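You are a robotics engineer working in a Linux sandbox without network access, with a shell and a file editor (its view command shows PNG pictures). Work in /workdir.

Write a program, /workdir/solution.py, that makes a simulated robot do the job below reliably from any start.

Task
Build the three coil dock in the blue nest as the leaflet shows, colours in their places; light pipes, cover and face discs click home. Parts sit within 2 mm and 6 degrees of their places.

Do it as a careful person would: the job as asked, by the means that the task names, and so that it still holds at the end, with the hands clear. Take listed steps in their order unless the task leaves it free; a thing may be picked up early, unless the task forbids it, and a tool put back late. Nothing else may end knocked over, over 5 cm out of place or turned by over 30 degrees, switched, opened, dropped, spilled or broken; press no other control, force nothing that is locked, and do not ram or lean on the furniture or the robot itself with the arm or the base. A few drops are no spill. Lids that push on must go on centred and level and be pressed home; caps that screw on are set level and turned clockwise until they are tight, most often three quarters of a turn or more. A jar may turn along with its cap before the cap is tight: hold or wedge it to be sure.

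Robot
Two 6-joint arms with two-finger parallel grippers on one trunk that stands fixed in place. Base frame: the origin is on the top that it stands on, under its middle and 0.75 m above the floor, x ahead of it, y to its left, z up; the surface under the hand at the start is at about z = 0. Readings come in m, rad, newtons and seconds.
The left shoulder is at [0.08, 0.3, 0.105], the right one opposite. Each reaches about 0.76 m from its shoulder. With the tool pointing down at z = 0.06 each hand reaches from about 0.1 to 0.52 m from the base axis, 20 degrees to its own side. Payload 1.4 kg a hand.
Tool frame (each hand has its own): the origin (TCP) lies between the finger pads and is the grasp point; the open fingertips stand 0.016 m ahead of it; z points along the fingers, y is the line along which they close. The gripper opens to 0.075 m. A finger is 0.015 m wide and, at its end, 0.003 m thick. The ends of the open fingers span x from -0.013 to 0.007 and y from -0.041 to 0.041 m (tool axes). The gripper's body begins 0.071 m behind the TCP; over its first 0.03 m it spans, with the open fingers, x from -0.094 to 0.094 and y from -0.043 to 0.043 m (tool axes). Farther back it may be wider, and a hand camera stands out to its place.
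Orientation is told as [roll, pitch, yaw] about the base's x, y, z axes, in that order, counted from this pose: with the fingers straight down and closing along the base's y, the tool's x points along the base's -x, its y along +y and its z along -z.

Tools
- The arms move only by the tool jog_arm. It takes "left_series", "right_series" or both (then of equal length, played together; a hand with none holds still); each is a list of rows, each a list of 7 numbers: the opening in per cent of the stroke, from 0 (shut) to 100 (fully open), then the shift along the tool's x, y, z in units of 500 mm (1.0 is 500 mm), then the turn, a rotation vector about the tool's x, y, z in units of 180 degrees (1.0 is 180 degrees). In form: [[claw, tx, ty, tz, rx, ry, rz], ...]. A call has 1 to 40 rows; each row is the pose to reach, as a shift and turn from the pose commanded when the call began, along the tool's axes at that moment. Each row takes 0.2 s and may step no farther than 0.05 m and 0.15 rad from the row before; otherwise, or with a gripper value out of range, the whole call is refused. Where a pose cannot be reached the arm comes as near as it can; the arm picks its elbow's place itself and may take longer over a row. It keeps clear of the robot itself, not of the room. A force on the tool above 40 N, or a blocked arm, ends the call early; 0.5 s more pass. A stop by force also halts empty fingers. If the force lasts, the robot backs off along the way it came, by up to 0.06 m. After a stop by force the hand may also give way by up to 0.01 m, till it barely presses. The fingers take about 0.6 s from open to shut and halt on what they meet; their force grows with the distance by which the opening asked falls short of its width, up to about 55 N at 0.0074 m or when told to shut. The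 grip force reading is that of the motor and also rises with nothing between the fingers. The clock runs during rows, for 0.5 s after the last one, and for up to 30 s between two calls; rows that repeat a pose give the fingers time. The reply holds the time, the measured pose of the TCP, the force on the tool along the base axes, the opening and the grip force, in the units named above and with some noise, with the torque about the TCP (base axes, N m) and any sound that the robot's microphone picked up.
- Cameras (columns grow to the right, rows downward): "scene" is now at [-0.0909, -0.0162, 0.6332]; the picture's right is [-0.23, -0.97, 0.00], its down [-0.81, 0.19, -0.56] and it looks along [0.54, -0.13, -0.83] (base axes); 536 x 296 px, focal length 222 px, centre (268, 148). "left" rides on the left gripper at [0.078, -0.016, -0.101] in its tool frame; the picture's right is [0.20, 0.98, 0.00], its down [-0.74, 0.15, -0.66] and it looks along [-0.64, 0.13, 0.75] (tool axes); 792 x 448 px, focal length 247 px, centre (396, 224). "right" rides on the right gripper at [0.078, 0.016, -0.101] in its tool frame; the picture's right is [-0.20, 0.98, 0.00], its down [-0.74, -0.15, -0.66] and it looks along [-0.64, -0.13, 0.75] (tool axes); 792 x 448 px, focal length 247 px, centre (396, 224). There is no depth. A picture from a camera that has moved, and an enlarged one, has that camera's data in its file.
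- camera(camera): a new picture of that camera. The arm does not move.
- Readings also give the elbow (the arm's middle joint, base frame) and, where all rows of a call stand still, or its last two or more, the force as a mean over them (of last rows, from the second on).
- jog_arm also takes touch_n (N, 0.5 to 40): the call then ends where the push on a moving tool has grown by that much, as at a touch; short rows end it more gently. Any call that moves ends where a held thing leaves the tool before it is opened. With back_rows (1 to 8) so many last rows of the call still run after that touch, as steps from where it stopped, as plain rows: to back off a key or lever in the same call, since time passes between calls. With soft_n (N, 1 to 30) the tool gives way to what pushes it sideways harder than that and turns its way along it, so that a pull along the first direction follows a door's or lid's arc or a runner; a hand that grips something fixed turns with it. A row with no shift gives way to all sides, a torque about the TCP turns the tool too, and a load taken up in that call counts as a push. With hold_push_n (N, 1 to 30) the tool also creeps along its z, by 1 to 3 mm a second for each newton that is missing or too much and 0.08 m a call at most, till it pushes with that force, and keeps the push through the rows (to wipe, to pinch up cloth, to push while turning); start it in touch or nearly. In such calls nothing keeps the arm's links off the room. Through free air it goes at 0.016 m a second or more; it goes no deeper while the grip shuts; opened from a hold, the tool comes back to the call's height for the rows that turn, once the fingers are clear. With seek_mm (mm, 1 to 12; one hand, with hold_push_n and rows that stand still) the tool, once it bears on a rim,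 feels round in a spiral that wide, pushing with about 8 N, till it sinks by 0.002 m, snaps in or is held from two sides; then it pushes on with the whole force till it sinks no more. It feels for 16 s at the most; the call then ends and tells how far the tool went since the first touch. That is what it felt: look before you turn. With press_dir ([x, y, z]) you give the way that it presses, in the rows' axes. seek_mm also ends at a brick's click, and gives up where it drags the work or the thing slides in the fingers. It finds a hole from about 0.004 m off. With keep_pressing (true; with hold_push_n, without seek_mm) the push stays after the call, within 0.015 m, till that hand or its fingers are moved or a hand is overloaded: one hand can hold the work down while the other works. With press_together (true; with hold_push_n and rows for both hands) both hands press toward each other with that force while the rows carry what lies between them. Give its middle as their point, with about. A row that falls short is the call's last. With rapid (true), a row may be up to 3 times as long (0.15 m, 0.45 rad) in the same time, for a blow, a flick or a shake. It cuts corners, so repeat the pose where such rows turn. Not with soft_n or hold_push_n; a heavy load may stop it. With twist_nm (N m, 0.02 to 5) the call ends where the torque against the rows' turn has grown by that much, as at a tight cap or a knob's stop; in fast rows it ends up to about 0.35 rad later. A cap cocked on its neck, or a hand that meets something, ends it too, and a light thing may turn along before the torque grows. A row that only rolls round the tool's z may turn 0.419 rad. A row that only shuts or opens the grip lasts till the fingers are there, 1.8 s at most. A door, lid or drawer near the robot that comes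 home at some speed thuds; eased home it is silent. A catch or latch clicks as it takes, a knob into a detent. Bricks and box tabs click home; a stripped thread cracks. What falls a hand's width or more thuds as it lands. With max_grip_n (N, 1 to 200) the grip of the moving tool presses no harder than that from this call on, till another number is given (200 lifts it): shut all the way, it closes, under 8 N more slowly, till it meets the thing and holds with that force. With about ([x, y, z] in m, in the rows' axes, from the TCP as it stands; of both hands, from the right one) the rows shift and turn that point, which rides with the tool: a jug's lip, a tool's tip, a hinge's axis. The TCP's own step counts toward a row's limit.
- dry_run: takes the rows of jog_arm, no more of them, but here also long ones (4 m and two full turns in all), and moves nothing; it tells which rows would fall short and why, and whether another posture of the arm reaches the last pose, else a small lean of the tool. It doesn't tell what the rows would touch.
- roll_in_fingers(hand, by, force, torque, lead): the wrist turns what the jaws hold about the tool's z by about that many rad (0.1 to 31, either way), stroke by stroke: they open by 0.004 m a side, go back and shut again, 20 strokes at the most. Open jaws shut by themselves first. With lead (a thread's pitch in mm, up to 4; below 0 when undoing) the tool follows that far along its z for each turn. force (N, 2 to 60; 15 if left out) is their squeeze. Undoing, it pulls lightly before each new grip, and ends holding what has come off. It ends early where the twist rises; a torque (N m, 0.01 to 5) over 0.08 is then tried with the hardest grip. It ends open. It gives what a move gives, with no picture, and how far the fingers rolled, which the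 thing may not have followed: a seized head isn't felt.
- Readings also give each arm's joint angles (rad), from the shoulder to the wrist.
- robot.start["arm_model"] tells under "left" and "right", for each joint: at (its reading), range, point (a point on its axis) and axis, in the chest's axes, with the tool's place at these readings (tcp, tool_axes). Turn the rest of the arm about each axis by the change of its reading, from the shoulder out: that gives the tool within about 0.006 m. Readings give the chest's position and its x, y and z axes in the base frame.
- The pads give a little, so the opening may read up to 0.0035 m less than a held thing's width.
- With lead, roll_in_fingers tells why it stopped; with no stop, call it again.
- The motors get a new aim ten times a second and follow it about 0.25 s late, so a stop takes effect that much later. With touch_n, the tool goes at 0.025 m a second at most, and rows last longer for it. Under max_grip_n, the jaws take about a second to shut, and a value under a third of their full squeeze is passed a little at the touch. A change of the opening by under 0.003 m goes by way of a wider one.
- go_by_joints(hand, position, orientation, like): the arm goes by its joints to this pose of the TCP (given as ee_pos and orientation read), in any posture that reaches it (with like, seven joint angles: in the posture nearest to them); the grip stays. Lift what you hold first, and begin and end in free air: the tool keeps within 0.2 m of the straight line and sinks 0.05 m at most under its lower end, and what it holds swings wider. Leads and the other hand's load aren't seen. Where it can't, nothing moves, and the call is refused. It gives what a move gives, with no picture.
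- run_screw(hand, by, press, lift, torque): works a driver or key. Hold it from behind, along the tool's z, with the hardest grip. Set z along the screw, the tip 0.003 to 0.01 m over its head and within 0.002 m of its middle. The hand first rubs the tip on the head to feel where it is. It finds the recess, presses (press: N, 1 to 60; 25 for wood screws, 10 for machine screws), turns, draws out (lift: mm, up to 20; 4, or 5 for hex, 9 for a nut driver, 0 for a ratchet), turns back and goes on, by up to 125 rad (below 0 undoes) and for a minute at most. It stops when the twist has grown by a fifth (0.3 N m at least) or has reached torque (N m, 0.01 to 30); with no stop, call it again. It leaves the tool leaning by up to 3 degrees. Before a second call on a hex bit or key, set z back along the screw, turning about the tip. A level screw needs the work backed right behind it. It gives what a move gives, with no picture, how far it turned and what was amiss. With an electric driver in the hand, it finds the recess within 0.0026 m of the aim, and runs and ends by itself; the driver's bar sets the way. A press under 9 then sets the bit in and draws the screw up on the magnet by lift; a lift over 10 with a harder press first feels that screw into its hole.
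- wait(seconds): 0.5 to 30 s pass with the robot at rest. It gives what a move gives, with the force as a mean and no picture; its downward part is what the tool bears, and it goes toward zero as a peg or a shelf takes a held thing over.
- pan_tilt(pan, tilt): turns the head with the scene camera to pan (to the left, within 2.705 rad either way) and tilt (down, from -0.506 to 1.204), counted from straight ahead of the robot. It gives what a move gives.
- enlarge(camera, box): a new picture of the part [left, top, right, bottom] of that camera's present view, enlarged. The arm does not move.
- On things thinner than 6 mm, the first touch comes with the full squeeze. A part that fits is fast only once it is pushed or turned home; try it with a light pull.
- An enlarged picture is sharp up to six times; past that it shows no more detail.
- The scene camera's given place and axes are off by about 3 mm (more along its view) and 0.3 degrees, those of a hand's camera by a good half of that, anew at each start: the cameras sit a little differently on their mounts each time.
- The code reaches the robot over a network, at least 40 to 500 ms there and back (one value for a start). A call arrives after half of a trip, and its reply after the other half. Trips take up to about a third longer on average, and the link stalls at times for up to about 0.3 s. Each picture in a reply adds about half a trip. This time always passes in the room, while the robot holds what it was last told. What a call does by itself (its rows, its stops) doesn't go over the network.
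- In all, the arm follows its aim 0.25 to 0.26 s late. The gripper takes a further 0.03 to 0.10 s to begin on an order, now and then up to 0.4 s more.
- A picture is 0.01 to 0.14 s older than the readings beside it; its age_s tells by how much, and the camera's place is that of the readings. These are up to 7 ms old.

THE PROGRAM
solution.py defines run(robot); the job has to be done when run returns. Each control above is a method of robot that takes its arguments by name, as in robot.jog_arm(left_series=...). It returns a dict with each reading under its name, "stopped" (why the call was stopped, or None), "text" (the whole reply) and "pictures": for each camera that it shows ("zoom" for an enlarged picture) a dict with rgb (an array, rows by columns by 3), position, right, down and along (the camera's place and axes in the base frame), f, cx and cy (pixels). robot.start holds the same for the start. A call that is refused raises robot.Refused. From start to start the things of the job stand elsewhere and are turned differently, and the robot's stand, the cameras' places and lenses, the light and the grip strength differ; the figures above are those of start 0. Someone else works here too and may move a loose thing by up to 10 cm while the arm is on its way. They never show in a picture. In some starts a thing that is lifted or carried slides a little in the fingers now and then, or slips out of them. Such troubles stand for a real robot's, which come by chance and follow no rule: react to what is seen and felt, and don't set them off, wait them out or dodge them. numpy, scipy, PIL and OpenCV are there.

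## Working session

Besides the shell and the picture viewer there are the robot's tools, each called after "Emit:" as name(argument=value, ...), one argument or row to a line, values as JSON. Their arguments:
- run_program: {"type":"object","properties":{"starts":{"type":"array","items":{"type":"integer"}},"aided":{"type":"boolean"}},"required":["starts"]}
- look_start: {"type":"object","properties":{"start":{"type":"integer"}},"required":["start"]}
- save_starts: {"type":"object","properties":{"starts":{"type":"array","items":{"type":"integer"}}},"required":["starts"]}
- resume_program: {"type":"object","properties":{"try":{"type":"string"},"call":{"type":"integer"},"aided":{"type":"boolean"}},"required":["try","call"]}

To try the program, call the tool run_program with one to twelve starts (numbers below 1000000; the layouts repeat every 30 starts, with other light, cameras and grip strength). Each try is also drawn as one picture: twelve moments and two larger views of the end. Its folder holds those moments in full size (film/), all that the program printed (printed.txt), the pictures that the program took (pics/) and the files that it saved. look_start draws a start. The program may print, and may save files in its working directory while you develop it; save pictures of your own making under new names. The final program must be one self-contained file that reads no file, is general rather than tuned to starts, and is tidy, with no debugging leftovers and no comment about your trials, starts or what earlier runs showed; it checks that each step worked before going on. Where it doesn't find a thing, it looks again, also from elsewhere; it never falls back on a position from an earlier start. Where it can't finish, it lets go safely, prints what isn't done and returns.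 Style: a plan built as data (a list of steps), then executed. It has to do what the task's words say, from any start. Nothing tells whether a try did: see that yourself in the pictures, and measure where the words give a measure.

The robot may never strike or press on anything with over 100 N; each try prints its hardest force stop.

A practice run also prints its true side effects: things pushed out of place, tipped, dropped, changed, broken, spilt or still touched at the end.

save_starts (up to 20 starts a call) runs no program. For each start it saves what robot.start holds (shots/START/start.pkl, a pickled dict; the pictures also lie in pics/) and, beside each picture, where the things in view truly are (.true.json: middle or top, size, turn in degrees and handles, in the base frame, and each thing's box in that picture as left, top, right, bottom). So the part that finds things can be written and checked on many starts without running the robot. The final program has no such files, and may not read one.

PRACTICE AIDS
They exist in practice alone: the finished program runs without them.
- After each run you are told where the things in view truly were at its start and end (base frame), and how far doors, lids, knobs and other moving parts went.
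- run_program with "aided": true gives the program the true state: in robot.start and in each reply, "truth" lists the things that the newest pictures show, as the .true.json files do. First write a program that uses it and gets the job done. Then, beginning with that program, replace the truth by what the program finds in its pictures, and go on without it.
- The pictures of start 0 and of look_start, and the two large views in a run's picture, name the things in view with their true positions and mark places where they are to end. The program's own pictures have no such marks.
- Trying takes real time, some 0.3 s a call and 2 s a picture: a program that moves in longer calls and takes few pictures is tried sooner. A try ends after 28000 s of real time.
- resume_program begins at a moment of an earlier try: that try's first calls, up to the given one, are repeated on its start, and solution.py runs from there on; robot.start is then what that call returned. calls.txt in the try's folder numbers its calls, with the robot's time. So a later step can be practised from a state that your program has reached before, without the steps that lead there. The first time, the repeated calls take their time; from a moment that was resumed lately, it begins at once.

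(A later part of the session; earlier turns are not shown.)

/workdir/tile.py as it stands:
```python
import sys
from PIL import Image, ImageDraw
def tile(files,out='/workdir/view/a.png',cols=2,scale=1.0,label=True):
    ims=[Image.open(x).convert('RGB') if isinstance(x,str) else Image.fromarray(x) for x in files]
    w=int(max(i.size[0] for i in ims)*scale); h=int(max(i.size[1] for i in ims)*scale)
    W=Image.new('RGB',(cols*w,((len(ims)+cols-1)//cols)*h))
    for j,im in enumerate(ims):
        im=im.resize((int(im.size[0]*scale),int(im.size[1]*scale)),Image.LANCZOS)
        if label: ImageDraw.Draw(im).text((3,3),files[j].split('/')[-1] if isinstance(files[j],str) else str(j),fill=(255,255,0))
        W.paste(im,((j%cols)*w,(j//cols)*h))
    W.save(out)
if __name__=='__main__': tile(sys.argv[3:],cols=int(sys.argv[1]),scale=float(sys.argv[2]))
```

```bash
cd /workdir && cat src/70_scene.py
```

```text
# ---------------------------------------------------------------- finding and following the things

BENCH_POINTS = lattice(np.arange(0, 0.73, 0.02), np.arange(-0.8, 0.81, 0.02), [0])
HEAD_VIEWS = (0.62, 0.98), (-0.62, 0.98)
HAND_VIEWS = np.vstack([lattice([0.13], (-0.42, 0.42), [0]),
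                        lattice((0.2, 0.45), (0, -0.22, 0.22, -0.44, 0.44, -0.66, 0.66), [0])])
SURE, FAIR, LIKELY = 0.84, 0.76, 0.62
DOCK_HEIGHTS = 12, 24, 36
LOOKALIKES = [(level((middle + shift) * MM, 0, 0, yaw), yaw + abs(shift) / 4)
              for middle, yaw in ((0, 0), (4, np.pi)) for shift in (0, -74, 74)]
PUSHED = spread_of(1 * DEG, 6 * DEG, 8 * MM, 2 * MM)


def fit_noise(shape, view):
    """How far a fit may be off although it lies on the edges."""
    ray = view[:3, :3].T @ view[:3, 3]
    angle = 0.25 * MM / shape.span()
    noise = spread_of(angle + 0.05 * DEG, angle, 0.1 * MM, 0.1 * MM)
    noise[3:, 3:] += np.outer(ray, ray) * (0.6 * angle + 0.002) ** 2
    return noise


def first_doubt(kind, where, eye, astray):
    """How far a thing may be from where its colours put it; one that is astray may lean on others."""
    tilt, height = {FLOOR: (8, 7), LEAFLET: (1.5, 4), NEST: (0.1, 0.3)}.get(
        kind, (4, 4) if astray else (1.5, 5) if kind.shelf else (0.3, 0.4))
    yaw = 2.5 if kind.period == WHOLE else 12 if kind.period or kind is SINK else 0.1
    spread = spread_of(tilt * DEG, yaw * DEG, (12 if kind is LEAFLET else 2.5) * MM, 0)
    spread[1, 1] = min(spread[1, 1], (3 * DEG) ** 2) if kind.long else spread[1, 1]
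    ray = apply(inverse(where), eye)
    spread[3:, 3:] += np.outer(ray, ray) * (height * MM / ray[2]) ** 2
    return spread


class Scene:
    """Knows what lies where, and takes the cameras to where they can see it."""

    def __init__(self, robot):
        self.link, self.belief = Link(robot), Belief()
        self.head = Head(self.link, self.belief)
        self.arms = [Arm(self.link, self.belief, hand) for hand in HANDS]
        self.things, self.fitted, self.hints, self.bare, self.astray = [], [], [], None, set()
        self.room = Room(self.arms, self.things)

    @property
    def dock(self):
        return self.all_of(NEST)[0]

    def all_of(self, kind):
        return [thing for thing in self.things if thing.kind is kind]

    def on_dock(self, place):
        return (np.abs(apply(inverse(self.dock.pose), place[:3, 3])[:2]) < (0.15, 0.045)).all()

    def seat_of(self, step):
        return self.dock.pose @ level(step.x * MM, 0, (NEST_TOP + step.z) * MM)

    def missing(self):
        wanted = Counter([NEST, LEAFLET] + [step.kind for step in PLAN[len(self.fitted):]])
        return wanted - Counter(thing.kind for thing in self.things)

    def forget(self, thing):
        self.things.remove(thing)
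        self.belief.forget(thing)

    def lose(self, thing):
        """A thing is not where it was thought to be: it is to be sought, round there first."""
        self.hints.append((1.0, thing.kind, thing.place[:3, 3] * (1, 1, 0)))
        self.astray.add(thing.kind)
        if thing.holder:
            thing.holder.held = None
        self.forget(thing)

    # ---- moving

    def go(self, arm, tool):
        """Takes an arm through free air to a pose; the other arm makes room first."""
        for other in self.arms:
            if other is not arm:
                self.park(other)
        joints = joints_for(arm.name, tool)
        way = None if joints is None else self.room.way(arm, joints)
        self.room.spurned.append(tool)
        if way is None:
            raise Trouble(f"the {arm.name} arm has no free way")
        arm.travel(way)
        self.room.spurned.pop()

    def park(self, arm):
        if np.abs(arm.joints - PARKED).max() > 0.1:
            way = self.room.way(arm, PARKED)
            if way is None:
                raise Trouble(f"the {arm.name} arm has no free way back")
            arm.travel(way)

    def find_bearings(self, arm):
        """A first look at the nest tells the arm how far its readings are off."""
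        if not arm.oriented:
            points = apply(self.dock.pose, lattice((0, -0.08, 0.08), [0], [0]))
            tool = next((tool for point in points if (tool := self.room.lookout(arm, point)) is not None), None)
            if tool is not None:
                self.go(arm, tool)
            if tool is None or not self.sight(arm, [arm.picture()], self.dock):
                raise Trouble(f"the {arm.name} hand does not see the nest")
            arm.oriented = True

    def watch(self, point):
        """Takes the nearer hand that can do so to where it sees a point. Gives that arm, or None."""
        for arm in sorted(self.arms, key=lambda arm: np.linalg.norm(column(arm.name) - point)):
            if (tool := self.room.lookout(arm, point)) is not None:
                self.find_bearings(arm)
                self.go(arm, tool)
                return arm
        return None

    # ---- looking

    def blinds(self, eye):
        """The parts of the robot that may stand in the eye's way, as (shape, pose) pairs."""
        balls, fingers = [], []
        for arm in self.arms:
            links = arm_balls(arm.name, arm.joints)[1]
            balls += [links[:9] * (1, 1, 1, 0.8), np.r_[column(arm.name) / (1, 1, 2), 0.04]]
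            if arm is eye:
                fingers = [(finger_solids(arm.read("gripper_width") / 2 / MM), arm.tool)]
            else:
                balls += [links[9:], placed_balls(arm.tool, hand_balls(arm, STROKE))]
        return [(Balls(np.vstack(balls)), np.eye(4))] + fingers

    def fitter(self, eye, pictures, thing):
        """A fitter that knows what may stand between the eye and the thing."""
        camera = eye.camera
        solids = [(t.shape, t.place) for t in self.things if t is not thing] + self.blinds(eye)
        points = apply(thing.place, np.vstack(thing.shape.edges)[::3, :3])
        blinds = [(shape, inverse(camera) @ where) for shape, where in solids if shape.hides(
            apply(inverse(where), points), apply(inverse(where), camera[:3, 3]), 8 * MM).any()]
        return Fitter(pictures, thing.shape, blinds)

    def expect(self, eye, thing):
        """Where the eye should see a thing, the errors that bear on that, and their spread."""
        view = inverse(eye.camera) @ thing.place
        terms = [(thing, np.eye(6))] + ([] if thing.holder else [(eye, eye.pull(thing.place))])
        return view, terms, self.belief.spread_of(terms) + fit_noise(thing.shape, view)

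    def sight(self, eye, pictures, thing, doubt=None, least=0.55):
        """Fits a thing where it is expected, or else within the doubt, and learns from the fit."""
        view, terms, spread = self.expect(eye, thing)
        fitter = self.fitter(eye, pictures, thing)
        fit = fitter.locate(view, spread)
        if doubt is not None and fit.support < 0.85:
            wider = fitter.locate(view, spread + doubt)
            if wider.support > max(fit.support + 0.1, 0.72) and wider.count >= 15:
                self.belief.loosen(thing, doubt)
                fit, spread = wider, spread + doubt
        if fit.support < least or fit.count < 15:
            return None
        self.belief.learn(terms, spread, fit)
        return fit

    def look(self, arm, thing, margin, doubt=None, least=0.55):
        """Fits a thing in a picture with so much room round it; failing that, in a wider one."""
        for room in (margin, 2 * margin + 5 * MM):
            picture = arm.picture(apply(thing.place, thing.shape.corners(room)))
            if fit := self.sight(arm, [picture], thing, doubt, least):
                return fit
        return None

    def tell_ends(self, arm, thing):
        """A long part looks much the same end for end, or one post along: takes what fits best."""
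        view, _, spread = self.expect(arm, thing)
        fitter = self.fitter(arm, [arm.picture()], thing)
        fits = [fitter.locate(view @ other, spread + PUSHED / 16) for other, _ in LOOKALIKES]
        if best := np.argmax([fit.count * (fit.support - 0.6) - handicap
                              for fit, (_, handicap) in zip(fits, LOOKALIKES)]):
            thing.pose = arm.camera @ fits[best].pose
            self.belief.renew(thing, PUSHED / 9)

    # ---- searching

    def vacant(self, eye, kind, where):
        """Whether a thing could lie there: no known thing is in its place or in front of it,
        and no other of its kind, loose or fitted, is in line with it.
        """
        height, camera = kind.size[2] * MM * UP, eye.camera[:3, 3]
        top = where[:3, 3] + height
        for place in [t.place for t in self.all_of(kind)] + [self.seat_of(s) for s in self.fitted if s.kind is kind]:
            ray = place[:3, 3] + height - camera
            if angle_between(top - camera, ray) * np.linalg.norm(ray) < 0.7 * max(kind.size[1:]) * MM:
                return False
        for thing in self.things:
            spot, origin = apply(inverse(thing.place), [top, camera])
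            reach = np.maximum(np.array(thing.kind.size[:2]) + 4, 25) * MM
            beneath = thing.kind is not LEAFLET and (np.abs(spot[:2]) < reach).all()
            if thing.shape.hides(spot[None], origin, 3 * MM)[0] or beneath and thing.kind is not NEST:
                return False
        return True

    def places(self, eye, chart, kind):
        """Where the colours suggest a thing; one that is astray may also lie on the bench or the dock."""
        heights = {kind.shelf} | ({0, *DOCK_HEIGHTS} if kind in self.astray else set())
        for height in heights:
            places = (where for where in chart.search(kind.looks, kind.period, height * MM)
                      if self.vacant(eye, kind, where) and (height not in DOCK_HEIGHTS or self.on_dock(where)))
            yield from itertools.islice(places, 3 if kind.long else 8)

    def try_out(self, eye, pictures, kind, where):
        """How well the outline of a thing of that kind fits near there, and how much of it shows."""
        thing = Thing(kind, where)
        self.belief.renew(thing, first_doubt(kind, where, eye.camera[:3, 3], kind in self.astray))
        view, _, spread = self.expect(eye, thing)
        self.belief.forget(thing)
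        fit = self.fitter(eye, pictures, thing).locate(view, spread)
        shown = fit.count / len(kind.shape.samples(inverse(fit.pose)[:3, 3]))
        return fit.support - (0.2 if kind is LEAFLET else 0.4) * max(0.0, 0.85 - shown)

    def admit(self, eye, pictures, kind, where):
        thing = Thing(kind, where)
        slide = np.diag([0, 0, 1, 1, 1, 0]) @ -eye.pull(where)
        self.belief.renew(thing, first_doubt(kind, where, eye.camera[:3, 3], kind in self.astray), [(eye, slide)])
        self.things.append(thing)
        if not self.sight(eye, pictures, thing, least=FAIR if kind.grips else LIKELY):
            self.forget(thing)

    def scan(self, eye, points):
        """Looks round the points for missing things, big ones first.

        What the head sees doubtfully, or at an unknown height, becomes a hint for the hands.
        """
        pictures = eye.tiles(points)
        if self.all_of(NEST):
            self.sight(eye, pictures, self.dock, least=0.7)
        chart = Chart(pictures, eye.camera)
        for kinds in ([NEST, LEAFLET], [FLOOR, BOARD, COVER], [kind for kind in self.missing() if not kind.long]):
            trials = [(self.try_out(eye, pictures, kind, where), kind, where)
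                      for kind in filter(self.missing().get, kinds) for where in self.places(eye, chart, kind)]
            for merit, kind, where in sorted(trials, key=lambda trial: -trial[0]):
                if merit > LIKELY and self.missing()[kind] and self.vacant(eye, kind, where):
                    if eye is self.head and kind.grips and (merit < SURE or kind in self.astray and not kind.long):
                        self.hints.append((merit, kind, where[:3, 3]))
                    elif merit > FAIR or not kind.grips:
                        self.admit(eye, pictures, kind, where)
        return chart

    def follow_hints(self, hints):
        visited = []
        for _, kind, point in hints:
            if self.missing()[kind] and all(np.linalg.norm(point - other) > 0.06 for other in visited):
                visited.append(point)
                if arm := self.watch(point):
                    self.scan(arm, BENCH_POINTS[np.linalg.norm(BENCH_POINTS - point, axis=1) < 0.19])

    def survey(self, needed):
        """Seeks what is missing: round where it was lost, with the head, and with the hands again.

        Only for the kind that is needed now do the hands go over the whole bench.
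        """
        hints, self.hints = self.hints[::-1], []
        self.follow_hints(hints)
        if not self.missing()[needed] and self.bare is not None:
            return
        for arm in self.arms:
            self.park(arm)
        self.bare, nudge = False, np.random.default_rng(self.link.calls).uniform(-0.04, 0.04, 2)
        for view in HEAD_VIEWS:
            self.head.turn_to(*(view + nudge))
            self.bare = self.bare | self.scan(self.head, BENCH_POINTS).mask(Paint.BENCH)
        if not (self.all_of(NEST) and self.all_of(LEAFLET)):
            raise Trouble("the nest and its leaflet are not found")
        if len(self.room.fixtures) == 1:
            self.room.fence(*Chart.extent(self.bare))
        hints, self.hints = sorted(self.hints, key=lambda hint: -hint[0]), []
        self.follow_hints(hints + [(0, needed, point) for point in HAND_VIEWS])

    def free_spots(self, kind, near):
        """Poses on bare bench with room for a part and the fingers, those near a point first."""
        length, width = np.array(kind.size[:2]) + 22
        footprint = lattice(np.linspace(-length, length, int(length / 4)), np.linspace(-width, width, 9), [4]) * MM
        yaws = np.arange(0, kind.period or 0.1, 30 * DEG)
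        spots = lattice(np.arange(0.12, 0.5, 0.04), np.arange(-0.4, 0.41, 0.04), yaws)
        for x, y, yaw in spots[np.argsort(np.linalg.norm(spots[:, :2] - near[:2], axis=1), kind="stable")]:
            points = apply(level(x, y, 0, yaw), footprint)
            if (self.bare[Chart.cells(*points.T[:2])].mean() > 0.93
                    and self.room.gaps(np.c_[points, np.zeros(len(points))]).min() > 0):
                yield level(x, y, 0, yaw)
```

```bash
cd /workdir && cat src/80_work.py
```

```text
# ---------------------------------------------------------------- the work

ATTEMPTS = 8
HANDY = 6
PUSHES = 3, 5, 7, 9
FLUSH = 1.5 * MM
SEATED = spread_of(0.7 * DEG, 0.7 * DEG, 0.4 * MM, 0.7 * MM)
UNSEATED = spread_of(6 * DEG, 3 * DEG, 2 * MM, 4 * MM)
SLID = np.diag(np.square([1 * DEG, 7 * DEG, 3 * DEG, 3 * MM, 0.5 * MM, 3 * MM]))


def misfit(kind, seat, place):
    """How far a part is from its seat at its worst end: sideways, and in height."""
    step = step_between(twin(seat, place, kind.period), place)
    length, width = np.array(kind.size[:2]) * MM
    return (np.linalg.norm(step[3:5]) + abs(step[2]) * length,
            abs(step[5]) + np.hypot(step[0] * width, step[1] * length))


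def overhang(arm):
    """How far the hand reaches below the foot of the part that it holds."""
    balls = placed_balls(inverse(arm.held.pose), hand_balls(arm, arm.grip.width * MM))
    return max(0, (balls[:, 3] - balls[:, 2]).max())


class Builder(Scene):
    """Carries out the steps of the plan."""

    def __init__(self, robot):
        super().__init__(robot)
        self.clicking, self.unheard = [], []

    @property
    def all_clicked(self):
        """Whether every clicking part up to the present step has been heard to go home and stay."""
        return self.link.clicks >= len(self.clicking)

    # ---- taking and leaving a part

    def see_held(self, arm, pictures=None):
        """Finds out how the part lies in the fingers; it may have slid."""
        thing = arm.held
        carry = carry_steps(thing.pose)
        doubt = carry @ SLID @ carry.T
        if not (pictures and self.sight(arm, pictures, thing, doubt)
                or self.look(arm, thing, 4 * MM, doubt) or self.look(arm, thing, 12 * MM, 5 * doubt)):
            raise Trouble(f"the {thing.kind.name} is not seen in the fingers")

    def approach(self, carry):
        """Brings the open hand over a part and looks. Tells whether it lies as the plan had it."""
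        arm, thing, kind = carry.arm, carry.thing, carry.thing.kind
        self.find_bearings(arm)
        arm.opening = min(STROKE, carry.grip.width * MM + 2 * SPARE + 0.02)
        self.go(arm, drawn_back(carry.source @ carry.grasp, hover_of(thing, carry.grip)))
        if not self.look(arm, thing, 15 * MM, PUSHED, least=0.7):
            self.lose(thing)
            raise Trouble(f"the {kind.name} is not where it was seen")
        if kind.long:
            self.tell_ends(arm, thing)
        off = step_between(carry.source, twin(thing.pose, carry.source, kind.period))
        return np.abs(off[:3]).max() < 4 * DEG and np.abs(off[3:]).max() < 12 * MM

    def take(self, carry):
        arm, grip, thing, kind = carry.arm, carry.grip, carry.thing, carry.thing.kind
        hover, opening = hover_of(thing, grip), min(STROKE, grip.width * MM + 2 * SPARE)

        def tool_at(height):
            return drawn_back(twin(thing.pose, carry.source, kind.period) @ carry.grasp, height)

        arm.opening = opening
        for height, margin in ((hover - 17 * MM, 5 * MM), (1.5 * MM if grip.push else 0, 3 * MM)):
            arm.line(tool_at(height), 5 * MM)
            if not self.look(arm, thing, margin):
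                self.lose(thing)
                raise Trouble(f"the {kind.name} has moved")
        for tolerance in (1 * MM, 1.5 * MM, 1.5 * MM):
            if np.linalg.norm((arm.tool - tool_at(0))[:3, 3]) > tolerance and not grip.push:
                arm.line(tool_at(0))
        if grip.push:
            arm.line(tool_at(0), free=False, push=grip.push)
        if (arm.tool - tool_at(0))[2, 3] > 2.5 * MM:
            raise Trouble(f"the fingers do not get down beside the {kind.name}")
        arm.set_opening(0, max_grip_n=kind.squeeze)
        if not arm.closed_on(grip):
            arm.set_opening(opening)
            self.belief.loosen(thing, PUSHED / 4)
            raise Trouble(f"the fingers did not close on the {kind.name}")
        self.attach(arm, thing, grip)
        arm.rise(hover)
        self.see_held(arm)

    def attach(self, arm, thing, grip):
        """The part now rides with the tool, centred and squared by the fingers."""
        terms = [(thing, np.eye(6)), (arm, arm.pull(thing.pose))]
        held = inverse(rolled(inverse(thing.pose) @ arm.tool, grip, -1))
        held[1, 3] -= apply(held, grip.middle)[1]
        thing.pose, thing.holder, arm.held, arm.grip = held, arm, thing, grip
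        self.belief.renew(thing, spread_of(1 * DEG, 1.5 * DEG, 0.6 * MM, 0.4 * MM), terms)

    def let_go(self, arm):
        """Opens the fingers a little and lifts them over the part."""
        thing, place = arm.held, arm.held.place
        self.belief.renew(thing, spread_of(1 * DEG, 1 * DEG, 1 * MM, 1 * MM),
                          [(thing, np.eye(6)), (arm, -arm.pull(place))])
        thing.pose, thing.holder, arm.held = place, None, None
        arm.set_opening(arm.grip.width * MM + 8 * MM)
        arm.rise(hover_of(thing, arm.grip) - 6 * MM)

    def set_down(self, arm, tool):
        """Stands the part on the bench, about where it would be with the tool in that pose."""
        def landing():
            place = tool @ arm.held.pose
            return level(*place[:2, 3], overhang(arm), yaw_of(place)) @ inverse(arm.held.pose)

        self.go(arm, drawn_back(landing(), 20 * MM))
        with suppress(Trouble):
            self.see_held(arm)
        arm.line(landing(), 3 * MM, free=False, push=4)
        self.let_go(arm)

    def set_aside(self, arm):
        """Stands the part on a free spot of the bench that the arm can reach as it holds it."""
        thing, grasp, options = arm.held, inverse(arm.held.pose), []
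        for spot in self.free_spots(thing.kind, thing.place[:3, 3]):
            for yaw in np.arange(0, WHOLE, thing.kind.period or 15 * DEG):
                frame = spot @ level(0, 0, overhang(arm) + MM, yaw)
                options.append((self.room.stance_cost(arm, thing, frame, arm.grip, grasp, 25 * MM), frame))
            if min(cost for cost, _ in options) < 4:
                break
        cost, frame = min(options, key=lambda option: option[0], default=(np.inf, None))
        if cost == np.inf:
            raise Trouble(f"there is no room to put the {thing.kind.name} down")
        self.set_down(arm, frame @ grasp)

    # ---- bringing a part to its seat

    def clearance(self, step):
        """How high over its seat a part is clear of its guides and of the dock."""
        over_all = self.dock.shape.bounds[1, 2] - (NEST_TOP + step.z) * MM
        return max(step.kind.entry * MM, over_all if step.kind.long else 0)

    def relay(self, thing, target, rise, yaw_step=15):
        """A carry to a spot on the bench from which a part can be brought on to the target."""
        options, tried = [], []
        for spot in self.free_spots(thing.kind, 0.6 * target[:3, 3] + 0.4 * thing.pose[:3, 3]):
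            if any(np.abs(step_between(spot, other) / np.repeat([0.4, 0.06], 3)).max() < 1 for other in tried):
                continue
            tried.append(spot)
            first = self.room.carry(thing, thing.pose, spot, 25 * MM, PITCHES, yaw_step)
            onward = first and self.room.carry(thing, spot, target, rise)
            if onward:
                options.append(first._replace(cost=first.cost + onward.cost + 2))
            if len(options) > 2 or len(tried) > 40:
                break
        return cheapest(options)

    def choose(self, things, target, rise):
        """The best carry of one of the things: to the bench, if none to the target is handy."""
        best = cheapest(self.room.carry(thing, thing.pose, target, rise) for thing in things)
        for thing in things:
            if best is None or best.cost > HANDY:
                best = cheapest([best, self.relay(thing, target, rise)])
        return best or cheapest(self.relay(thing, target, rise, yaw_step=5) for thing in things)

    def fetch(self, step):
        """Takes up a part for the step, and gives the carry that brings it to its seat."""
        kind, target = step.kind, above(self.seat_of(step), step.kind.drop * MM)
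        rise = self.clearance(step) + 14 * MM
        if self.missing()[kind]:
            self.survey(kind)
        things = [thing for thing in self.all_of(kind) if self.on_dock(thing.pose)] or self.all_of(kind)
        for _ in range(5):
            if (carry := self.choose(things, target, rise)) is None:
                for thing in things:
                    arm = self.watch(thing.pose[:3, 3])
                    if not (arm and self.look(arm, thing, 15 * MM, PUSHED, least=0.7)):
                        self.lose(thing)
                raise Trouble(f"no {kind.name} is found that an arm can bring")
            things = [carry.thing]
            if self.approach(carry):
                self.take(carry)
                if self.on_dock(carry.target):
                    return carry
                self.set_down(carry.arm, carry.target @ carry.grasp)
        raise Trouble(f"the {kind.name} does not lie still")

    # ---- seating a part

    def see_dock(self, arm):
        """One picture of the dock, and of the part in the hand, to learn where the dock is."""
        length = np.linspace(-0.155, 0.155, 32)
        points = apply(self.dock.pose, [(x, y, 0.015) for x in length for y in (-0.045, 0.045)])
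        local = apply(inverse(arm.camera), points)
        shown = (local[:, 2] > 0.05) & (np.abs(local[:, :2]) < local[:, 2:] * (0.95, 0.55)).all(1)
        hidden = arm.held and arm.held.kind.long
        for _ in range(2):
            pictures = [arm.picture(None if hidden else np.vstack([points[shown], arm.tool[:3, 3]]))]
            if self.sight(arm, pictures, self.dock):
                return pictures
        raise Trouble("the dock is not seen clearly")

    def insert(self, step, carry, nudge):
        """Lines the part up over its seat and lowers it in, with a nudge. Tells whether it is home."""
        arm, thing, kind = carry.arm, carry.thing, step.kind
        clear, drop = self.clearance(step), kind.drop * MM

        def seat():
            return twin(self.seat_of(step), carry.target @ carry.grasp @ thing.pose, kind.period)

        def tool_at(height):
            return above(seat(), height) @ inverse(thing.pose)

        def look():
            self.see_held(arm, self.see_dock(arm))
            return misfit(kind, seat(), thing.place)

        if thing.place[2, 3] > seat()[2, 3] + clear + 8 * MM or not self.on_dock(thing.place):
            if kind in (BOARD, COVER):
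                self.peep(arm, tool_at(clear + 14 * MM))
            self.go(arm, tool_at(clear + 14 * MM))
            look()
        arm.line(tool_at(clear + 4 * MM), 4 * MM)
        for turn_of in range(5):
            if look()[0] < 0.6 * MM + 0.002 * kind.size[0] * MM and (turn_of or clear <= kind.entry * MM):
                break
            arm.line(tool_at((kind.entry + 3) * MM), 4 * MM)
        depth, clicks = max(drop, min(kind.entry - 5, 0.55 * kind.entry) * MM), self.link.clicks
        arm.line(shifted(tool_at(depth), nudge), 2 * MM, free=False)
        if depth > drop + 3 * MM and look()[1] > (depth + kind.entry * MM) / 2:
            return False
        for push in PUSHES if kind.spots else [0 if drop else 3]:
            if self.link.clicks <= clicks:
                arm.line(shifted(tool_at(drop), nudge), 3 * MM, free=False, push=push)
        if self.link.clicks > clicks:
            return True
        aside, high = look()
        return aside < 2.5 * MM and high < drop + (4 if kind.spots or kind.entry > 8 else 2.2) * MM

    def peep(self, arm, tool):
        """Stops beside the dock on the way in, while the part in the hand does not yet hide it."""
        for side in sorted((-1, 1), key=lambda side: side * tool[:3, 1] @ self.dock.pose[:3, 1] * SIDE[arm.name]):
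            beside = shifted(tool, side * 0.06 * self.dock.pose[:3, 1])
            if self.room.reach(arm, beside) is not None:
                self.go(arm, beside)
                self.see_dock(arm)
                return

    def press(self, step, x):
        """Presses lightly with the shut fingers on a spot of a part in the dock, until it clicks."""
        kind, seat = step.kind, self.seat_of(step)
        thing = next((thing for thing in self.all_of(kind) if self.on_dock(thing.pose)), Thing(kind, seat))
        grip, options = Grip(0, kind.size[2], kind.size[2] + 0.5, x), []
        for arm, pitch, yaw in itertools.product(self.arms, UPRIGHT, np.arange(0, WHOLE, 30 * DEG)):
            grasp = grasp_pose(grip, yaw, pitch)
            options.append((self.room.stance_cost(arm, thing, seat, grip, grasp, 25 * MM) + 5 * pitch ** 2
                            + 0.5 * np.linalg.norm(arm.tool[:3, 3] - seat[:3, 3]), arm, grasp))
        cost, arm, grasp = min(options, key=lambda option: option[0])
        if cost < np.inf:
            self.find_bearings(arm)
            arm.opening = 0
            self.go(arm, above(seat, 15 * MM) @ grasp)
            self.see_dock(arm)
            arm.line(above(self.seat_of(step), 4 * MM) @ grasp, 4 * MM)
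            for push in PUSHES:
                if not self.all_clicked:
                    arm.line(self.seat_of(step) @ grasp, 2 * MM, free=False, push=push)
            arm.rise(25 * MM)

    def secure(self, step, thing):
        """While a click is owing, presses on the clicking parts, the newest first."""
        for earlier in 2 * self.clicking[::-1]:
            for x in earlier.kind.spots:
                if not self.all_clicked:
                    self.press(earlier, x)
        if not self.all_clicked:
            arm = self.watch(thing.pose[:3, 3])
            if step.kind.spots and not (arm and self.check(arm, step, thing) < FLUSH):
                raise Trouble(f"the {step.kind.name} has not clicked home")
            self.unheard.append(step.kind.name)
            self.link.clicks = len(self.clicking)

    def check(self, arm, step, thing, least=0.55):
        """Makes sure by eye that the part lies in its seat. Gives how high it stands."""
        kind = thing.kind
        thing.pose = twin(self.seat_of(step), thing.pose, kind.period)
        self.belief.renew(thing, SEATED, [(self.dock, carry_steps(inverse(self.dock.pose) @ thing.pose))])
        self.see_dock(arm)
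        if not self.look(arm, thing, 5 * MM, UNSEATED, least):
            self.lose(thing)
            raise Trouble(f"the {kind.name} is not seen in its place")
        aside, high = misfit(kind, self.seat_of(step), thing.pose)
        limit = (4 if kind.spots else 2.2 + 0.008 * kind.size[0]) * MM
        if not (kind.spots and self.all_clicked) and (aside > 2 * MM or high > limit):
            raise Trouble(f"the {kind.name} does not sit right")
        return high

    def review(self, step):
        """After trouble at the dock: the part, if a fresh look finds it in its seat after all."""
        kind, seat = step.kind, self.seat_of(step)
        things = [thing for thing in self.all_of(kind) if misfit(kind, seat, thing.pose)[0] < 0.02]
        lost = any(k is kind and np.linalg.norm(point - seat[:3, 3]) < 0.08 for _, k, point in self.hints)
        if not (things or lost) or not (arm := self.watch(seat[:3, 3])):
            return None
        if not things:
            things = [Thing(kind, seat)]
            self.things += things
        try:
            high = self.check(arm, step, things[0], FAIR)
        except Trouble:
            return None
        return things[0] if high < FLUSH or self.all_clicked else None

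    def place(self, step):
        """Brings a part and seats it. If it catches, it is nudged toward its seat the next time."""
        carry, nudge = self.fetch(step), np.zeros(3)
        for _ in range(2):
            if self.insert(step, carry, nudge):
                self.let_go(carry.arm)
                self.check(carry.arm, step, carry.thing)
                return carry.thing
            nudge = np.clip(0.6 * (self.seat_of(step) - carry.thing.place)[:3, 3] * (1, 1, 0), -MM, MM)
        raise Trouble(f"the {step.kind.name} does not go in")

    def fit(self, step):
        """Does one step of the plan. The part then counts as a piece of the dock."""
        self.clicking = [earlier for earlier in PLAN[:PLAN.index(step) + 1] if earlier.kind.spots]
        thing = self.review(step) or self.place(step)
        for arm in self.arms:
            if (lacking := self.dock.shape.bounds[1, 2] + 0.025 - arm.tool[2, 3]) > 0:
                arm.rise(lacking)
        self.secure(step, thing)
        self.forget(thing)
        self.fitted.append(step)
        self.room.spurned.clear()
        self.dock.shape.add(thing.shape, step.x, NEST_TOP + step.z, edges=step.kind is not SINK)

    # ---- going through the plan

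    def recover(self):
        """After some trouble, gets both hands clear and empty."""
        self.link.call("wait", seconds=0.5)
        for arm in self.arms:
            if arm.held and not arm.closed_on(arm.grip):
                self.lose(arm.held)
                arm.set_opening(arm.grip.width * MM + SPARE)
            if arm.tool[2, 3] < 0.12:
                self.room.spurned.append(arm.tool)
                arm.rise(30 * MM)
            if arm.held:
                self.set_aside(arm)

    def persist(self, job, *arguments):
        """Does a job, beginning it again after any trouble."""
        for attempt in range(ATTEMPTS):
            try:
                if attempt:
                    self.recover()
                return job(*arguments)
            except Trouble as trouble:
                print(f"Trouble: {trouble}.")
        raise Trouble(f"gave up after {ATTEMPTS} attempts")

    def prepare(self):
        for arm in self.arms:
            if not arm.calibrated and not arm.calibrate():
                raise Trouble(f"the {arm.name} hand's camera does not see its fingers")
        self.survey(PLAN[0].kind)
        self.dock.shape = nest_shape()

    def withdraw(self):
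        self.recover()
        for arm in self.arms:
            self.park(arm)


def run(robot):
    builder = Builder(robot)
    try:
        builder.persist(builder.prepare)
        for step in PLAN:
            builder.persist(builder.fit, step)
    except Trouble as trouble:
        print(f"Stopped: {trouble}.")
    try:
        builder.persist(builder.withdraw)
    except Trouble:
        print("The hands could not be withdrawn.")
    if builder.unheard:
        print(f"A click stayed owing after the {', '.join(builder.unheard)}: a part may be loose.")
    left = ", ".join(step.kind.name for step in PLAN[len(builder.fitted):])
    print(f"Not fitted: {left}." if left else "All parts are fitted.")
```

```bash
cd /workdir && cat /tmp/q6.py; echo ----; cat /tmp/c1.py; echo ----; cat hooks/log.py; echo ----; cat dev.py
```

```text
exec(open('/workdir/dev.py').read())
for c in (56,60):
    B=state('027_160',c); R=B.room; arm=B.arms[0]; th=arm.held
    print(c,'place',th.place[:3,3],'tilt',angle_between(th.place[:3,2],UP)/DEG,'ends',apply(th.place,[(-.135,0,0),(.135,0,0)]).round(3).tolist(),'q',arm.joints)
    carried=np.vstack([hand_balls(arm,arm.read("gripper_width")),part_balls(th.kind,th.pose)])
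    tool,links=arm_balls(arm.name,arm.joints); balls=placed_balls(tool,carried)
    g=R.gaps(balls); print(' gaps',g.min(),balls[g.argmin()],'self',ball_gap(balls,links[:5]),'guard',guard_gap(arm,arm.joints))
    goal=joints_for(arm.name,R.spurned[0]); print(' goal',goal, R.body_gap(arm,[goal],carried,ground=CLUTTER))
    for h in (0,.02,.04,.07,.11):
        print('  ',h,[ (round(R.body_gap(arm,[q],carried,ground=CLUTTER)*1000) if (q:=R.raised(arm,arm.joints,h,s*h)) is not None else None) for s in (0,.5,1,2,-.5)])
    t=time.time(); print(' way',R.way(arm,goal) is not None,time.time()-t)
    sp=list(B.free_spots(th.kind,th.place[:3,3])); print(' spots',len(sp),[(s[:2,3].round(2).tolist(),round(yaw_of(s)/DEG)) for s in sp[:5]])
im=np.stack([B.bare*255]*3,-1)[::-1,::-1][:, 150:-150]; save(im)
----
exec(open('/workdir/dev.py').read())
K={s.kind.name:s.kind for s in PLAN}; rows=[]
for f in sorted(glob.glob('/workdir/runs/02[567]*/log.txt')):
    run=f.split('/')[-2].replace('_start','_'); last=None
    for l in open(f):
        m=re.search(r'see#(\d+) \S+ (.*?) (HELD)? ?(OK|FAIL) (.*?) n=',l)
        if m: last=m
        c=re.search(r'CHECK (.*?) r\(',l)
        if c and last and last[2].strip()==c[1] and not K[c[1]].spots and c[1] not in('floor','board'):
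            d=one('%s:%s'%(run,last[1])); k=K[c[1]]; F=Fitter(d['pictures'],k.shape,d['blinds']); sp=d['spread']
            if sp[0,0]>(5*DEG)**2: sp=sp-UNSEATED
            a=F.locate(d['guess'],sp); b=F.locate(d['guess'],sp+UNSEATED)
            rows.append((k.name,d['name'],a.support,b.support,np.linalg.norm(b.step[:2])/DEG,np.linalg.norm(b.step[3:5])/MM,b.step[5]/MM,np.linalg.norm(d['guess'][:3,3])))
pickle.dump(rows,open('/tmp/c1.pkl','wb'))
for name in('fan','heat sink','ferrite','coil'):
    R=[r for r in rows if name in r[0]]; A=np.array([r[2:] for r in R]); print(name,len(R)); print(np.percentile(np.c_[A,A[:,1]-A[:,0]],[0,5,50,95,100],axis=0).round(2))
    for r in R:
        if r[3]-r[2]>.03: print('   ',r[1],np.round(r[2:],2))
----


# ======================= development hooks (not part of the final program)
import pickle, time, os, traceback, json
np.set_printoptions(precision=2, suppress=True, linewidth=220)
LOG = open("log.txt", "w", buffering=1); os.makedirs("ov", exist_ok=True); T0 = time.time()
class D: calls = 0; n = 0; B = None; last_truth = []; fits = []; scans = 0
def log(*a): print("[%d %.0fs]" % (D.calls, time.time() - T0), *a, file=LOG)
def fmt(s): return "r(%.1f %.1f %.1f) t(%.1f %.1f %.1f)" % (*(s[:3] / DEG), *(s[3:] / MM))
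def raw(p): return dict(png=cv2.imencode(".jpg", p.rgb, [cv2.IMWRITE_JPEG_QUALITY, 97])[1], f=p.f, c=p.centre, pose=p.pose)
def wrap(cls):
    def deco(f):
        old = getattr(cls, f.__name__); setattr(cls, f.__name__, lambda *a, **k: f(old, *a, **k))
    return deco
def print(*a, _p=print, **k):
    if k: _p(*a, **k)
    else:
        _p(*a); log("PRINT", *a)
        if D.B is not None and str(a[0]).startswith("Trouble"): dump_state()
class SP(pickle.Pickler):
    def persistent_id(self, o):
        if o is D.B.link.robot: return ("robot", "")
        if isinstance(o, Kind): return ("kind", o.name)
        if isinstance(o, Shape):
            for k in [NEST, LEAFLET] + [s.kind for s in PLAN]:
                if o is k.shape: return ("shape", k.name)
        if isinstance(o, type) and globals().get(o.__name__) is o and o.__module__ == Kind.__module__: return ("cls", o.__name__)
        if isinstance(o, np.ndarray) and o.ndim == 3 and o.size > 1e5: return ("robot", "")
def dump_state():
    try:
        with open("state%d.pkl" % D.calls, "wb") as f: SP(f).dump(D.B)
    except Exception as e: log("dump failed", repr(e))
@wrap(Link)
def call(old, self, control, **k):
    r = old(self, control, **k); D.calls += 1
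    if D.calls > 1400: raise SystemError("too long")
    if "truth" in r and r["truth"]: D.last_truth = r["truth"]["things"] if isinstance(r["truth"], dict) else r["truth"]
    extra = [l for l in r["text"].split("\n") if not l.startswith(("time_s", "left_", "right_", "chest", "head pan", "left joints", "right joints", "taken")) and "times; it has" not in l and "stops so far" not in l and l.strip()]
    if extra or r.get("stopped"): log("  !!", control, r.get("stopped"), extra)
    return r
def overlay(fitter, where):
    seen = list(fitter.seen(where)); p, rows = max(seen, key=lambda s: len(s[1])) if seen else (fitter.pictures[0], np.zeros((0, 12)))
    im = (255 * (p.rgb / 255.) ** .7).astype("uint8").copy()
    for u, v in p.project(apply(where, rows[:, :3])):
        cv2.circle(im, (int((u - .5) * 16), int((v - .5) * 16)), 14, (255, 0, 0), -1, cv2.LINE_AA, 4)
    return im, p
@wrap(Fitter)
def locate(old, self, guess, spread):
    f = old(self, guess, spread); D.fits.append((self, guess, spread, f)); return f
@wrap(Scene)
def sight(old, self, eye, pictures, thing, *a, **k):
    D.fits = []; D.B = self; t = time.process_time(); r = old(self, eye, pictures, thing, *a, **k); D.n += 1
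    F, g, sp, f = D.fits[-1] if r is None or r is D.fits[-1][3] else D.fits[0]
    log("  see#%d" % D.n, eye.name, thing.kind.name, "HELD" if thing.holder else "", "OK" if r else "FAIL", " ".join("%.2f" % x[3].support for x in D.fits), "n=%d" % f.count, fmt(f.step), "cpu %.1f" % (time.process_time() - t))
    im, p = overlay(F, f.pose); D.fits = []
    cv2.imwrite("ov/%03d.jpg" % D.n, im[..., ::-1], [cv2.IMWRITE_JPEG_QUALITY, 85])
    plain = lambda x: tuple(plain(y) for y in x) if isinstance(x, tuple) else [plain(y) for y in x] if isinstance(x, list) else x
    pickle.dump(dict(kind=thing.kind.name, held=bool(thing.holder), pics=[raw(p)], guess=g, spread=sp, pose=f.pose, support=f.support, eye=eye.name, camera=eye.camera,
                     blinds=[(s.rows if isinstance(s, Balls) else plain(s.solids), w) for s, w in F.blinds], tool=inverse(eye.mount) if eye is not self.head else None), open("ov/%03d.pkl" % D.n, "wb"))
    return r
@wrap(Scene)
def try_out(old, self, eye, pictures, kind, where):
    m = old(self, eye, pictures, kind, where); D.fits = []
    if m > .55: log("  try", eye.name, kind.name, np.round(where[:2, 3], 3), "yaw %.0f" % (yaw_of(where) / DEG), "%.2f" % m)
    return m
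@wrap(Eye)
def tiles(old, self, points):
    r = old(self, points); D.scans += 1; pickle.dump(dict(eye=self.name, camera=self.camera, pics=[raw(p) for p in r]), open("scan%d.pkl" % D.scans, "wb")); log("SCAN", D.scans, self.name, len(r)); return r
@wrap(Scene)
def survey(old, self, needed):
    old(self, needed); log("SURVEYED missing", [k.name for k in self.missing().elements()])
    D.vain = getattr(D, "vain", 0) + bool(self.missing()[needed])
    if D.vain > 2: raise SystemError("search in vain")
    if D.scans < 12: log("  things", [(t.kind.name[:7], *np.round(t.pose[:2, 3], 2).tolist()) for t in self.things])
@wrap(Arm)
def follow(old, self, path, push=0.0, free=True, **k):
    before = self.motors; r = old(self, path, push, free, **k)
    goal = forward(self.name, path[-1]); e = self.tool[:3, 3] - goal[:3, 3]
    F = r.get(self.name + "_mean force", r[self.name + "_ft_force"])
    log("  move", self.name, "n=%d" % len(path), "push %g" % push if push else "", "at", np.round(self.tool[:3, 3] / MM, 1), "err", np.round(e / MM, 1), "dq", np.round((self.joints - path[-1]) * 1e3).astype(int), "F", np.round(F, 0), "w %.1f" % (self.read("gripper_width") / MM))
    return r
@wrap(Arm)
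def set_opening(old, self, o, **k):
    r = old(self, o, **k); log("  grip", self.name, "%.1f -> %.1f" % (o / MM, self.read("gripper_width") / MM), "N", self.read("finger_force")); return r
@wrap(Builder)
def approach(old, self, c):
    t = c.source @ c.grasp; u = c.target @ c.grasp
    log("TAKE", c.thing.kind.name, c.thing.pose[:3, 3].round(3).tolist(), "tilt %.0f" % (angle_between(c.source[:3, 2], UP) / DEG), "to", c.target[:3, 3].round(3).tolist(), c.arm.name, "grip %d" % c.thing.kind.grips.index(c.grip), "cost %.1f" % c.cost, "pitch %.0f" % (np.arcsin(-c.grasp[2, 0]) / DEG), "yaw %.0f -> %.0f" % (yaw_of(t @ pose(TOOL_DOWN)) / DEG, yaw_of(u @ pose(TOOL_DOWN)) / DEG))
    return old(self, c)
@wrap(Builder)
def insert(old, self, step, c, nudge):
    r = old(self, step, c, nudge); log("INSERT", step.kind.name, r, np.round(nudge[:2] / MM, 1) if nudge.any() else "", "clicks %d/%d" % (self.link.clicks, len(self.clicking)), fmt(step_between(twin(self.seat_of(step), c.thing.place, step.kind.period), c.thing.place))); return r
@wrap(Builder)
def check(old, self, arm, step, thing, *a):
    try: return old(self, arm, step, thing, *a)
    finally: log("CHECK", thing.kind.name, fmt(step_between(twin(self.seat_of(step), thing.pose, thing.kind.period), thing.pose)))
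@wrap(Builder)
def press(old, self, step, x): log("PRESS", step.kind.name, step.x, x); return old(self, step, x)
@wrap(Builder)
def set_down(old, self, *a): log("SETDOWN"); return old(self, *a)
_run = run
def run(robot):
    try: _run(robot)
    except Exception: log(traceback.format_exc()); print("CRASH")
    log("END cpu %.0f" % time.process_time())
----
import glob,pickle,sys,time
for _f in sorted(glob.glob('/workdir/src/*.py')): exec(compile(open(_f).read(),_f,'exec'))
sys.path.insert(0,'/workdir')
from tile import tile
np.set_printoptions(precision=3,suppress=True,linewidth=200)
def overlay(fitter,where,gamma=0.7,only=None):
    out=[]
    seen={id(p):r for p,r in fitter.seen(where)}
    for p in fitter.pictures:
        if only is not None and not only(p): continue
        im=(255*(p.rgb/255.)**gamma).astype('uint8').copy()
        if id(p) in seen:
            for u,v in p.project(apply(where,seen[id(p)][:,:3])):
                cv2.circle(im,(int((u-.5)*16),int((v-.5)*16)),14,(255,0,0),-1,cv2.LINE_AA,4)
        out.append(im)
    return out
def rectify(pics,where,x0,x1,y0,y1,z,ppm=5,gamma=0.7):
    X,Y=np.meshgrid(np.arange(x0,x1,1/ppm),np.arange(y1,y0,-1/ppm)); P=apply(where,np.stack([X,Y,X*0+z],-1)*MM)
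    out=np.zeros(X.shape+(3,))
    for p in sorted(pics,key=lambda p:p.f):
        px=p.project(P); m=p.inside(px,1); out[m]=p.colours(px)[m]
    out=(255*(out/255)**gamma).astype('uint8')
    for x in range(int(np.ceil(x0/10))*10,int(x1),10):
        u=int((x-x0)*ppm); cv2.line(out,(u,0),(u,6),(255,255,0)); 
        if x%20==0: cv2.putText(out,str(x),(u-10,18),0,0.35,(255,255,0))
    for y in range(int(np.ceil(y0/10))*10,int(y1),10):
        v=int((y1-y)*ppm); cv2.line(out,(0,v),(6,v),(255,255,0)); cv2.putText(out,str(y),(8,v+4),0,0.35,(255,255,0))
    return out
def shape_fit(make,params,views,free,reach=(1.0,0.6,0.4,0.3,0.2,0.2,0.2),sig=2.0):
    """views: list of [pictures, where, blinds]; joint fit of poses and shape params"""
    params=dict(params); p0=dict(params); n=len(free)
    for w in reach:
        A=np.eye(n)/sig**2; b=np.array([(p0[k]-params[k])/sig**2 for k in free]); keep=[]
        for v in views:
            pics,where,bl=v; sh=make(**params); F=Fitter(pics,sh,bl); eye=inverse(where)[:3,3]
            def allrows(s):
                s.hides=lambda pts,e,grow=0:np.zeros(len(pts),bool); s.edges=[e*np.r_[np.ones(12),0] for e in s.edges]; return s.samples(eye)
            base=allrows(make(**params)); D=[]
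            for k in free:
                r=allrows(make(**{**params,k:params[k]+1e-6})); 
                if len(r)!=len(base): r=allrows(make(**{**params,k:params[k]-1e-6})); D.append((base[:,:3]-r[:,:3])/1e-6)
                else: D.append((r[:,:3]-base[:,:3])/1e-6)
            D=np.array(D); index={tuple(r):i for i,r in enumerate(base)}
            Hh=np.zeros((6+n,6+n)); g=np.zeros(6+n)
            for pic,rows,pull,miss,trust,sigma in F.matches(where,w*MM):
                i=[index[tuple(r)] for r in rows]
                J=np.c_[pull,np.einsum('knj,nj->nk',D[:,i],pull[:,3:])]; wt=trust/(sigma+.5)**2
                Hh+=(J*wt[:,None]).T@J; g+=J.T@(wt*miss)
            Hp=Hh[:6,:6]+np.linalg.inv(spread_of(.03,.03,.005,.005)); K=np.linalg.solve(Hp,np.c_[Hh[:6,6:],g[:6]])
            A+=Hh[6:,6:]-Hh[6:,:6]@K[:,:n]; b+=g[6:]-Hh[6:,:6]@K[:,n]; keep.append(K)
        d=np.linalg.solve(A,b)
        for k,x in zip(free,d): params[k]+=x
        for v,K in zip(views,keep): v[1]=moved(v[1],K[:,n]-K[:,:n]@d)
    sd=np.sqrt(np.diag(np.linalg.inv(A)))
    print(' '.join('%s=%.2f(%.2f)'%(k,params[k],s) for k,s in zip(free,sd)))
    return params
def pics_of(s): return [Picture(s['full'])]+[Picture(z) for z in s['zoom']]
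def unraw(d):
    T=d['pose']; return Picture(dict(rgb=cv2.imdecode(d['png'],1),f=d['f'],cx=d['c'][0],cy=d['c'][1],right=T[:3,0],down=T[:3,1],along=T[:3,2],position=T[:3,3]))
def save(im,name='a'): cv2.imwrite('/workdir/view/%s.png'%name,np.clip(im,0,255).astype('uint8')[...,::-1])
KINDS = {"dock floor": FLOOR, "green circuit board": BOARD, "small fan": FAN, "light pipe": PIPE, "finned heat sink": SINK, "ferrite disc": FERRITE, "blue rimmed coil": COILS[0], "yellow rimmed coil": COILS[1], "red rimmed coil": COILS[2], "white dock cover": COVER, "black face disc": FACES[0], "grey face disc": FACES[1], "pink face disc": FACES[2]}
def truth_things(T):
    out=[]
    for t in T:
        k=KINDS.get(t['name'])
        if k: out.append((k,level(*t["centre"][:2], t["centre"][2] - .016 if k is FLOOR else t["foot_top_z"][0], t["yaw"] * DEG),t['tilt']))
    f=[w[:3,3] for k,w,_ in out if k is FERRITE]
    if len(f)==3: out.append((NEST,level(f[0][0]+.063,max(p[1] for p in f)+.235,0,-90*DEG),0))
    return out
def surveys():
    for f in sorted(glob.glob('/workdir/runs/*/survey.pkl')): yield f.split('/')[-2],pickle.load(open(f,'rb'))
def sightings(pattern='011*',kind=None):
    for f in sorted(glob.glob('/workdir/runs/%s/ov/*.pkl'%pattern)):
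        d=pickle.load(open(f,'rb'))
        if kind and not d['kind'].endswith(kind): continue
        d['name']=f.split('/')[-3].replace('_start','_')+':'+f[-7:-4]; d['pictures']=[unraw(p) for p in d['pics']]; B=[]
        for b in d['blinds']:
            s=Shape()
            if isinstance(b[0],np.ndarray): s=Balls(b[0])
            else: s.solids=[Hull(h,[]) for h in b[0]]+[Drum(x[:2],*x[2:]) for x in b[1]] if len(b)==3 else [Hull(x[0],[Drum(*h) for h in x[1]]) if len(x)==2 else Drum(*x) for x in b[0]]
            B.append((s,b[-1]))
        d['blinds']=B; yield d
def state(name,call):
    kinds={k.name:k for k in [NEST,LEAFLET]+[s.kind for s in PLAN]}
    class U(pickle.Unpickler):
        def persistent_load(self,p): return None if p[0]=='robot' else kinds[p[1]] if p[0]=='kind' else kinds[p[1]].shape if p[0]=='shape' else globals()[p[1]]
    return U(open('/workdir/runs/%s/state%d.pkl'%(name.replace('_','_start'),call),'rb')).load()
def one(name):
    run,n=name.split(':'); f='/workdir/runs/%s/ov/%03d.pkl'%(run.replace('_','_start'),int(n))
    d=pickle.load(open(f,'rb')); d['name']=name; d['pictures']=[unraw(p) for p in d['pics']]; B=[]
    for b in d['blinds']:
        s=Shape()
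        if isinstance(b[0],np.ndarray): s=Balls(b[0])
        else: s.solids=[Hull(x[0],[Drum(*h) for h in x[1]]) if len(x)==2 else Drum(*x) for x in b[0]]
        B.append((s,b[-1]))
    d['blinds']=B; return d
import re
def before(pattern,mark,what,back=1):
    "names of the sightings of `what` that come `back` sightings before each log line matching mark"
    for f in sorted(glob.glob('/workdir/runs/%s/log.txt'%pattern)):
        seen=[]
        for l in open(f):
            m=re.search(r'see#(\d+) \S+ (.*?) (HELD)? ?(OK|FAIL)',l)
            if m and re.search(what,l): seen.append(int(m[1]))
            if re.search(mark,l) and len(seen)>=back: yield '%s:%d'%(f.split('/')[-2].replace('_start','_'),seen[-back]),l
def shape_fit2(make,params,views,free,reach=(0.6,0.4,0.3,0.2,0.2,0.2),sig=1.0):
    "views: [pictures, where, blinds, guess, spread]; poses have priors"
    params=dict(params); p0=dict(params); n=len(free)
    for w in reach:
        A=np.eye(n)/sig**2; b=np.array([(p0[k]-params[k])/sig**2 for k in free]); keep=[]
        for v in views:
            pics,where,bl,guess,spread=v; sh=make(**params); F=Fitter(pics,sh,bl); eye=inverse(where)[:3,3]
            def allrows(s):
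                s.hides=lambda pts,e,grow=0:np.zeros(len(pts),bool); s.edges=[e*np.r_[np.ones(12),0] for e in s.edges]; return s.samples(eye)
            base=allrows(make(**params)); D=[]
            for k in free:
                r=allrows(make(**{**params,k:params[k]+1e-6}))
                if len(r)!=len(base): r=allrows(make(**{**params,k:params[k]-1e-6})); D.append((base[:,:3]-r[:,:3])/1e-6)
                else: D.append((r[:,:3]-base[:,:3])/1e-6)
            D=np.array(D); index={tuple(r):i for i,r in enumerate(base)}
            Hh=np.zeros((6+n,6+n)); g=np.zeros(6+n)
            for pic,rows,pull,miss,trust,sigma in F.matches(where,w*MM):
                i=[index[tuple(r)] for r in rows]
                J=np.c_[pull,np.einsum('knj,nj->nk',D[:,i],pull[:,3:])]; wt=trust/(sigma+.5)**2
                Hh+=(J*wt[:,None]).T@J; g+=J.T@(wt*miss)
            P=np.linalg.inv(spread); g[:6]-=P@step_between(guess,where)
            K=np.linalg.solve(Hh[:6,:6]+P,np.c_[Hh[:6,6:],g[:6]])
            A+=Hh[6:,6:]-Hh[6:,:6]@K[:,:n]; b+=g[6:]-Hh[6:,:6]@K[:,n]; keep.append(K)
        d=np.linalg.solve(A,b)
        for k,x in zip(free,d): params[k]+=x
        for v,K in zip(views,keep): v[1]=moved(v[1],K[:,n]-K[:,:n]@d)
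    sd=np.sqrt(np.diag(np.linalg.inv(A)))
    print(' '.join('%s=%.2f(%.2f)'%(k,params[k],s) for k,s in zip(free,sd)))
    return params
def crop_overlay(d,shape,where,half=100,k=3,gamma=.5):
    F=Fitter(d['pictures'],shape,d['blinds']); p=F.pictures[0]; pts=p.project(apply(where,shape.corners()))
    c=(pts.min(0)+pts.max(0))/2; r=np.ptp(pts,axis=0).max()/2*1.15; k=2*half*k/(2*r); n=int(2*r*k)
    M=np.array([[k,0,-(c[0]-r-.5)*k-.5],[0,k,-(c[1]-r-.5)*k-.5]])
    crop=cv2.warpAffine((255*(p.rgb/255.)**gamma).astype('uint8'),M,(round(2*r*k),round(2*r*k)),flags=cv2.INTER_CUBIC)
    for pic,rows in F.seen(where):
        for u,v in p.project(apply(where,rows[:,:3])): cv2.circle(crop,(int(((u-c[0]+r)*k-.5)*16),int(((v-c[1]+r)*k-.5)*16)),20,(255,0,0),-1,cv2.LINE_AA,4)
    cv2.putText(crop,d['name'],(5,20),0,.6,(255,255,0)); return crop
def grid(ims,cols):
    ims=ims+[ims[0]*0]*(-len(ims)%cols); save(np.vstack([np.hstack(ims[i:i+cols]) for i in range(0,len(ims),cols)]))
```

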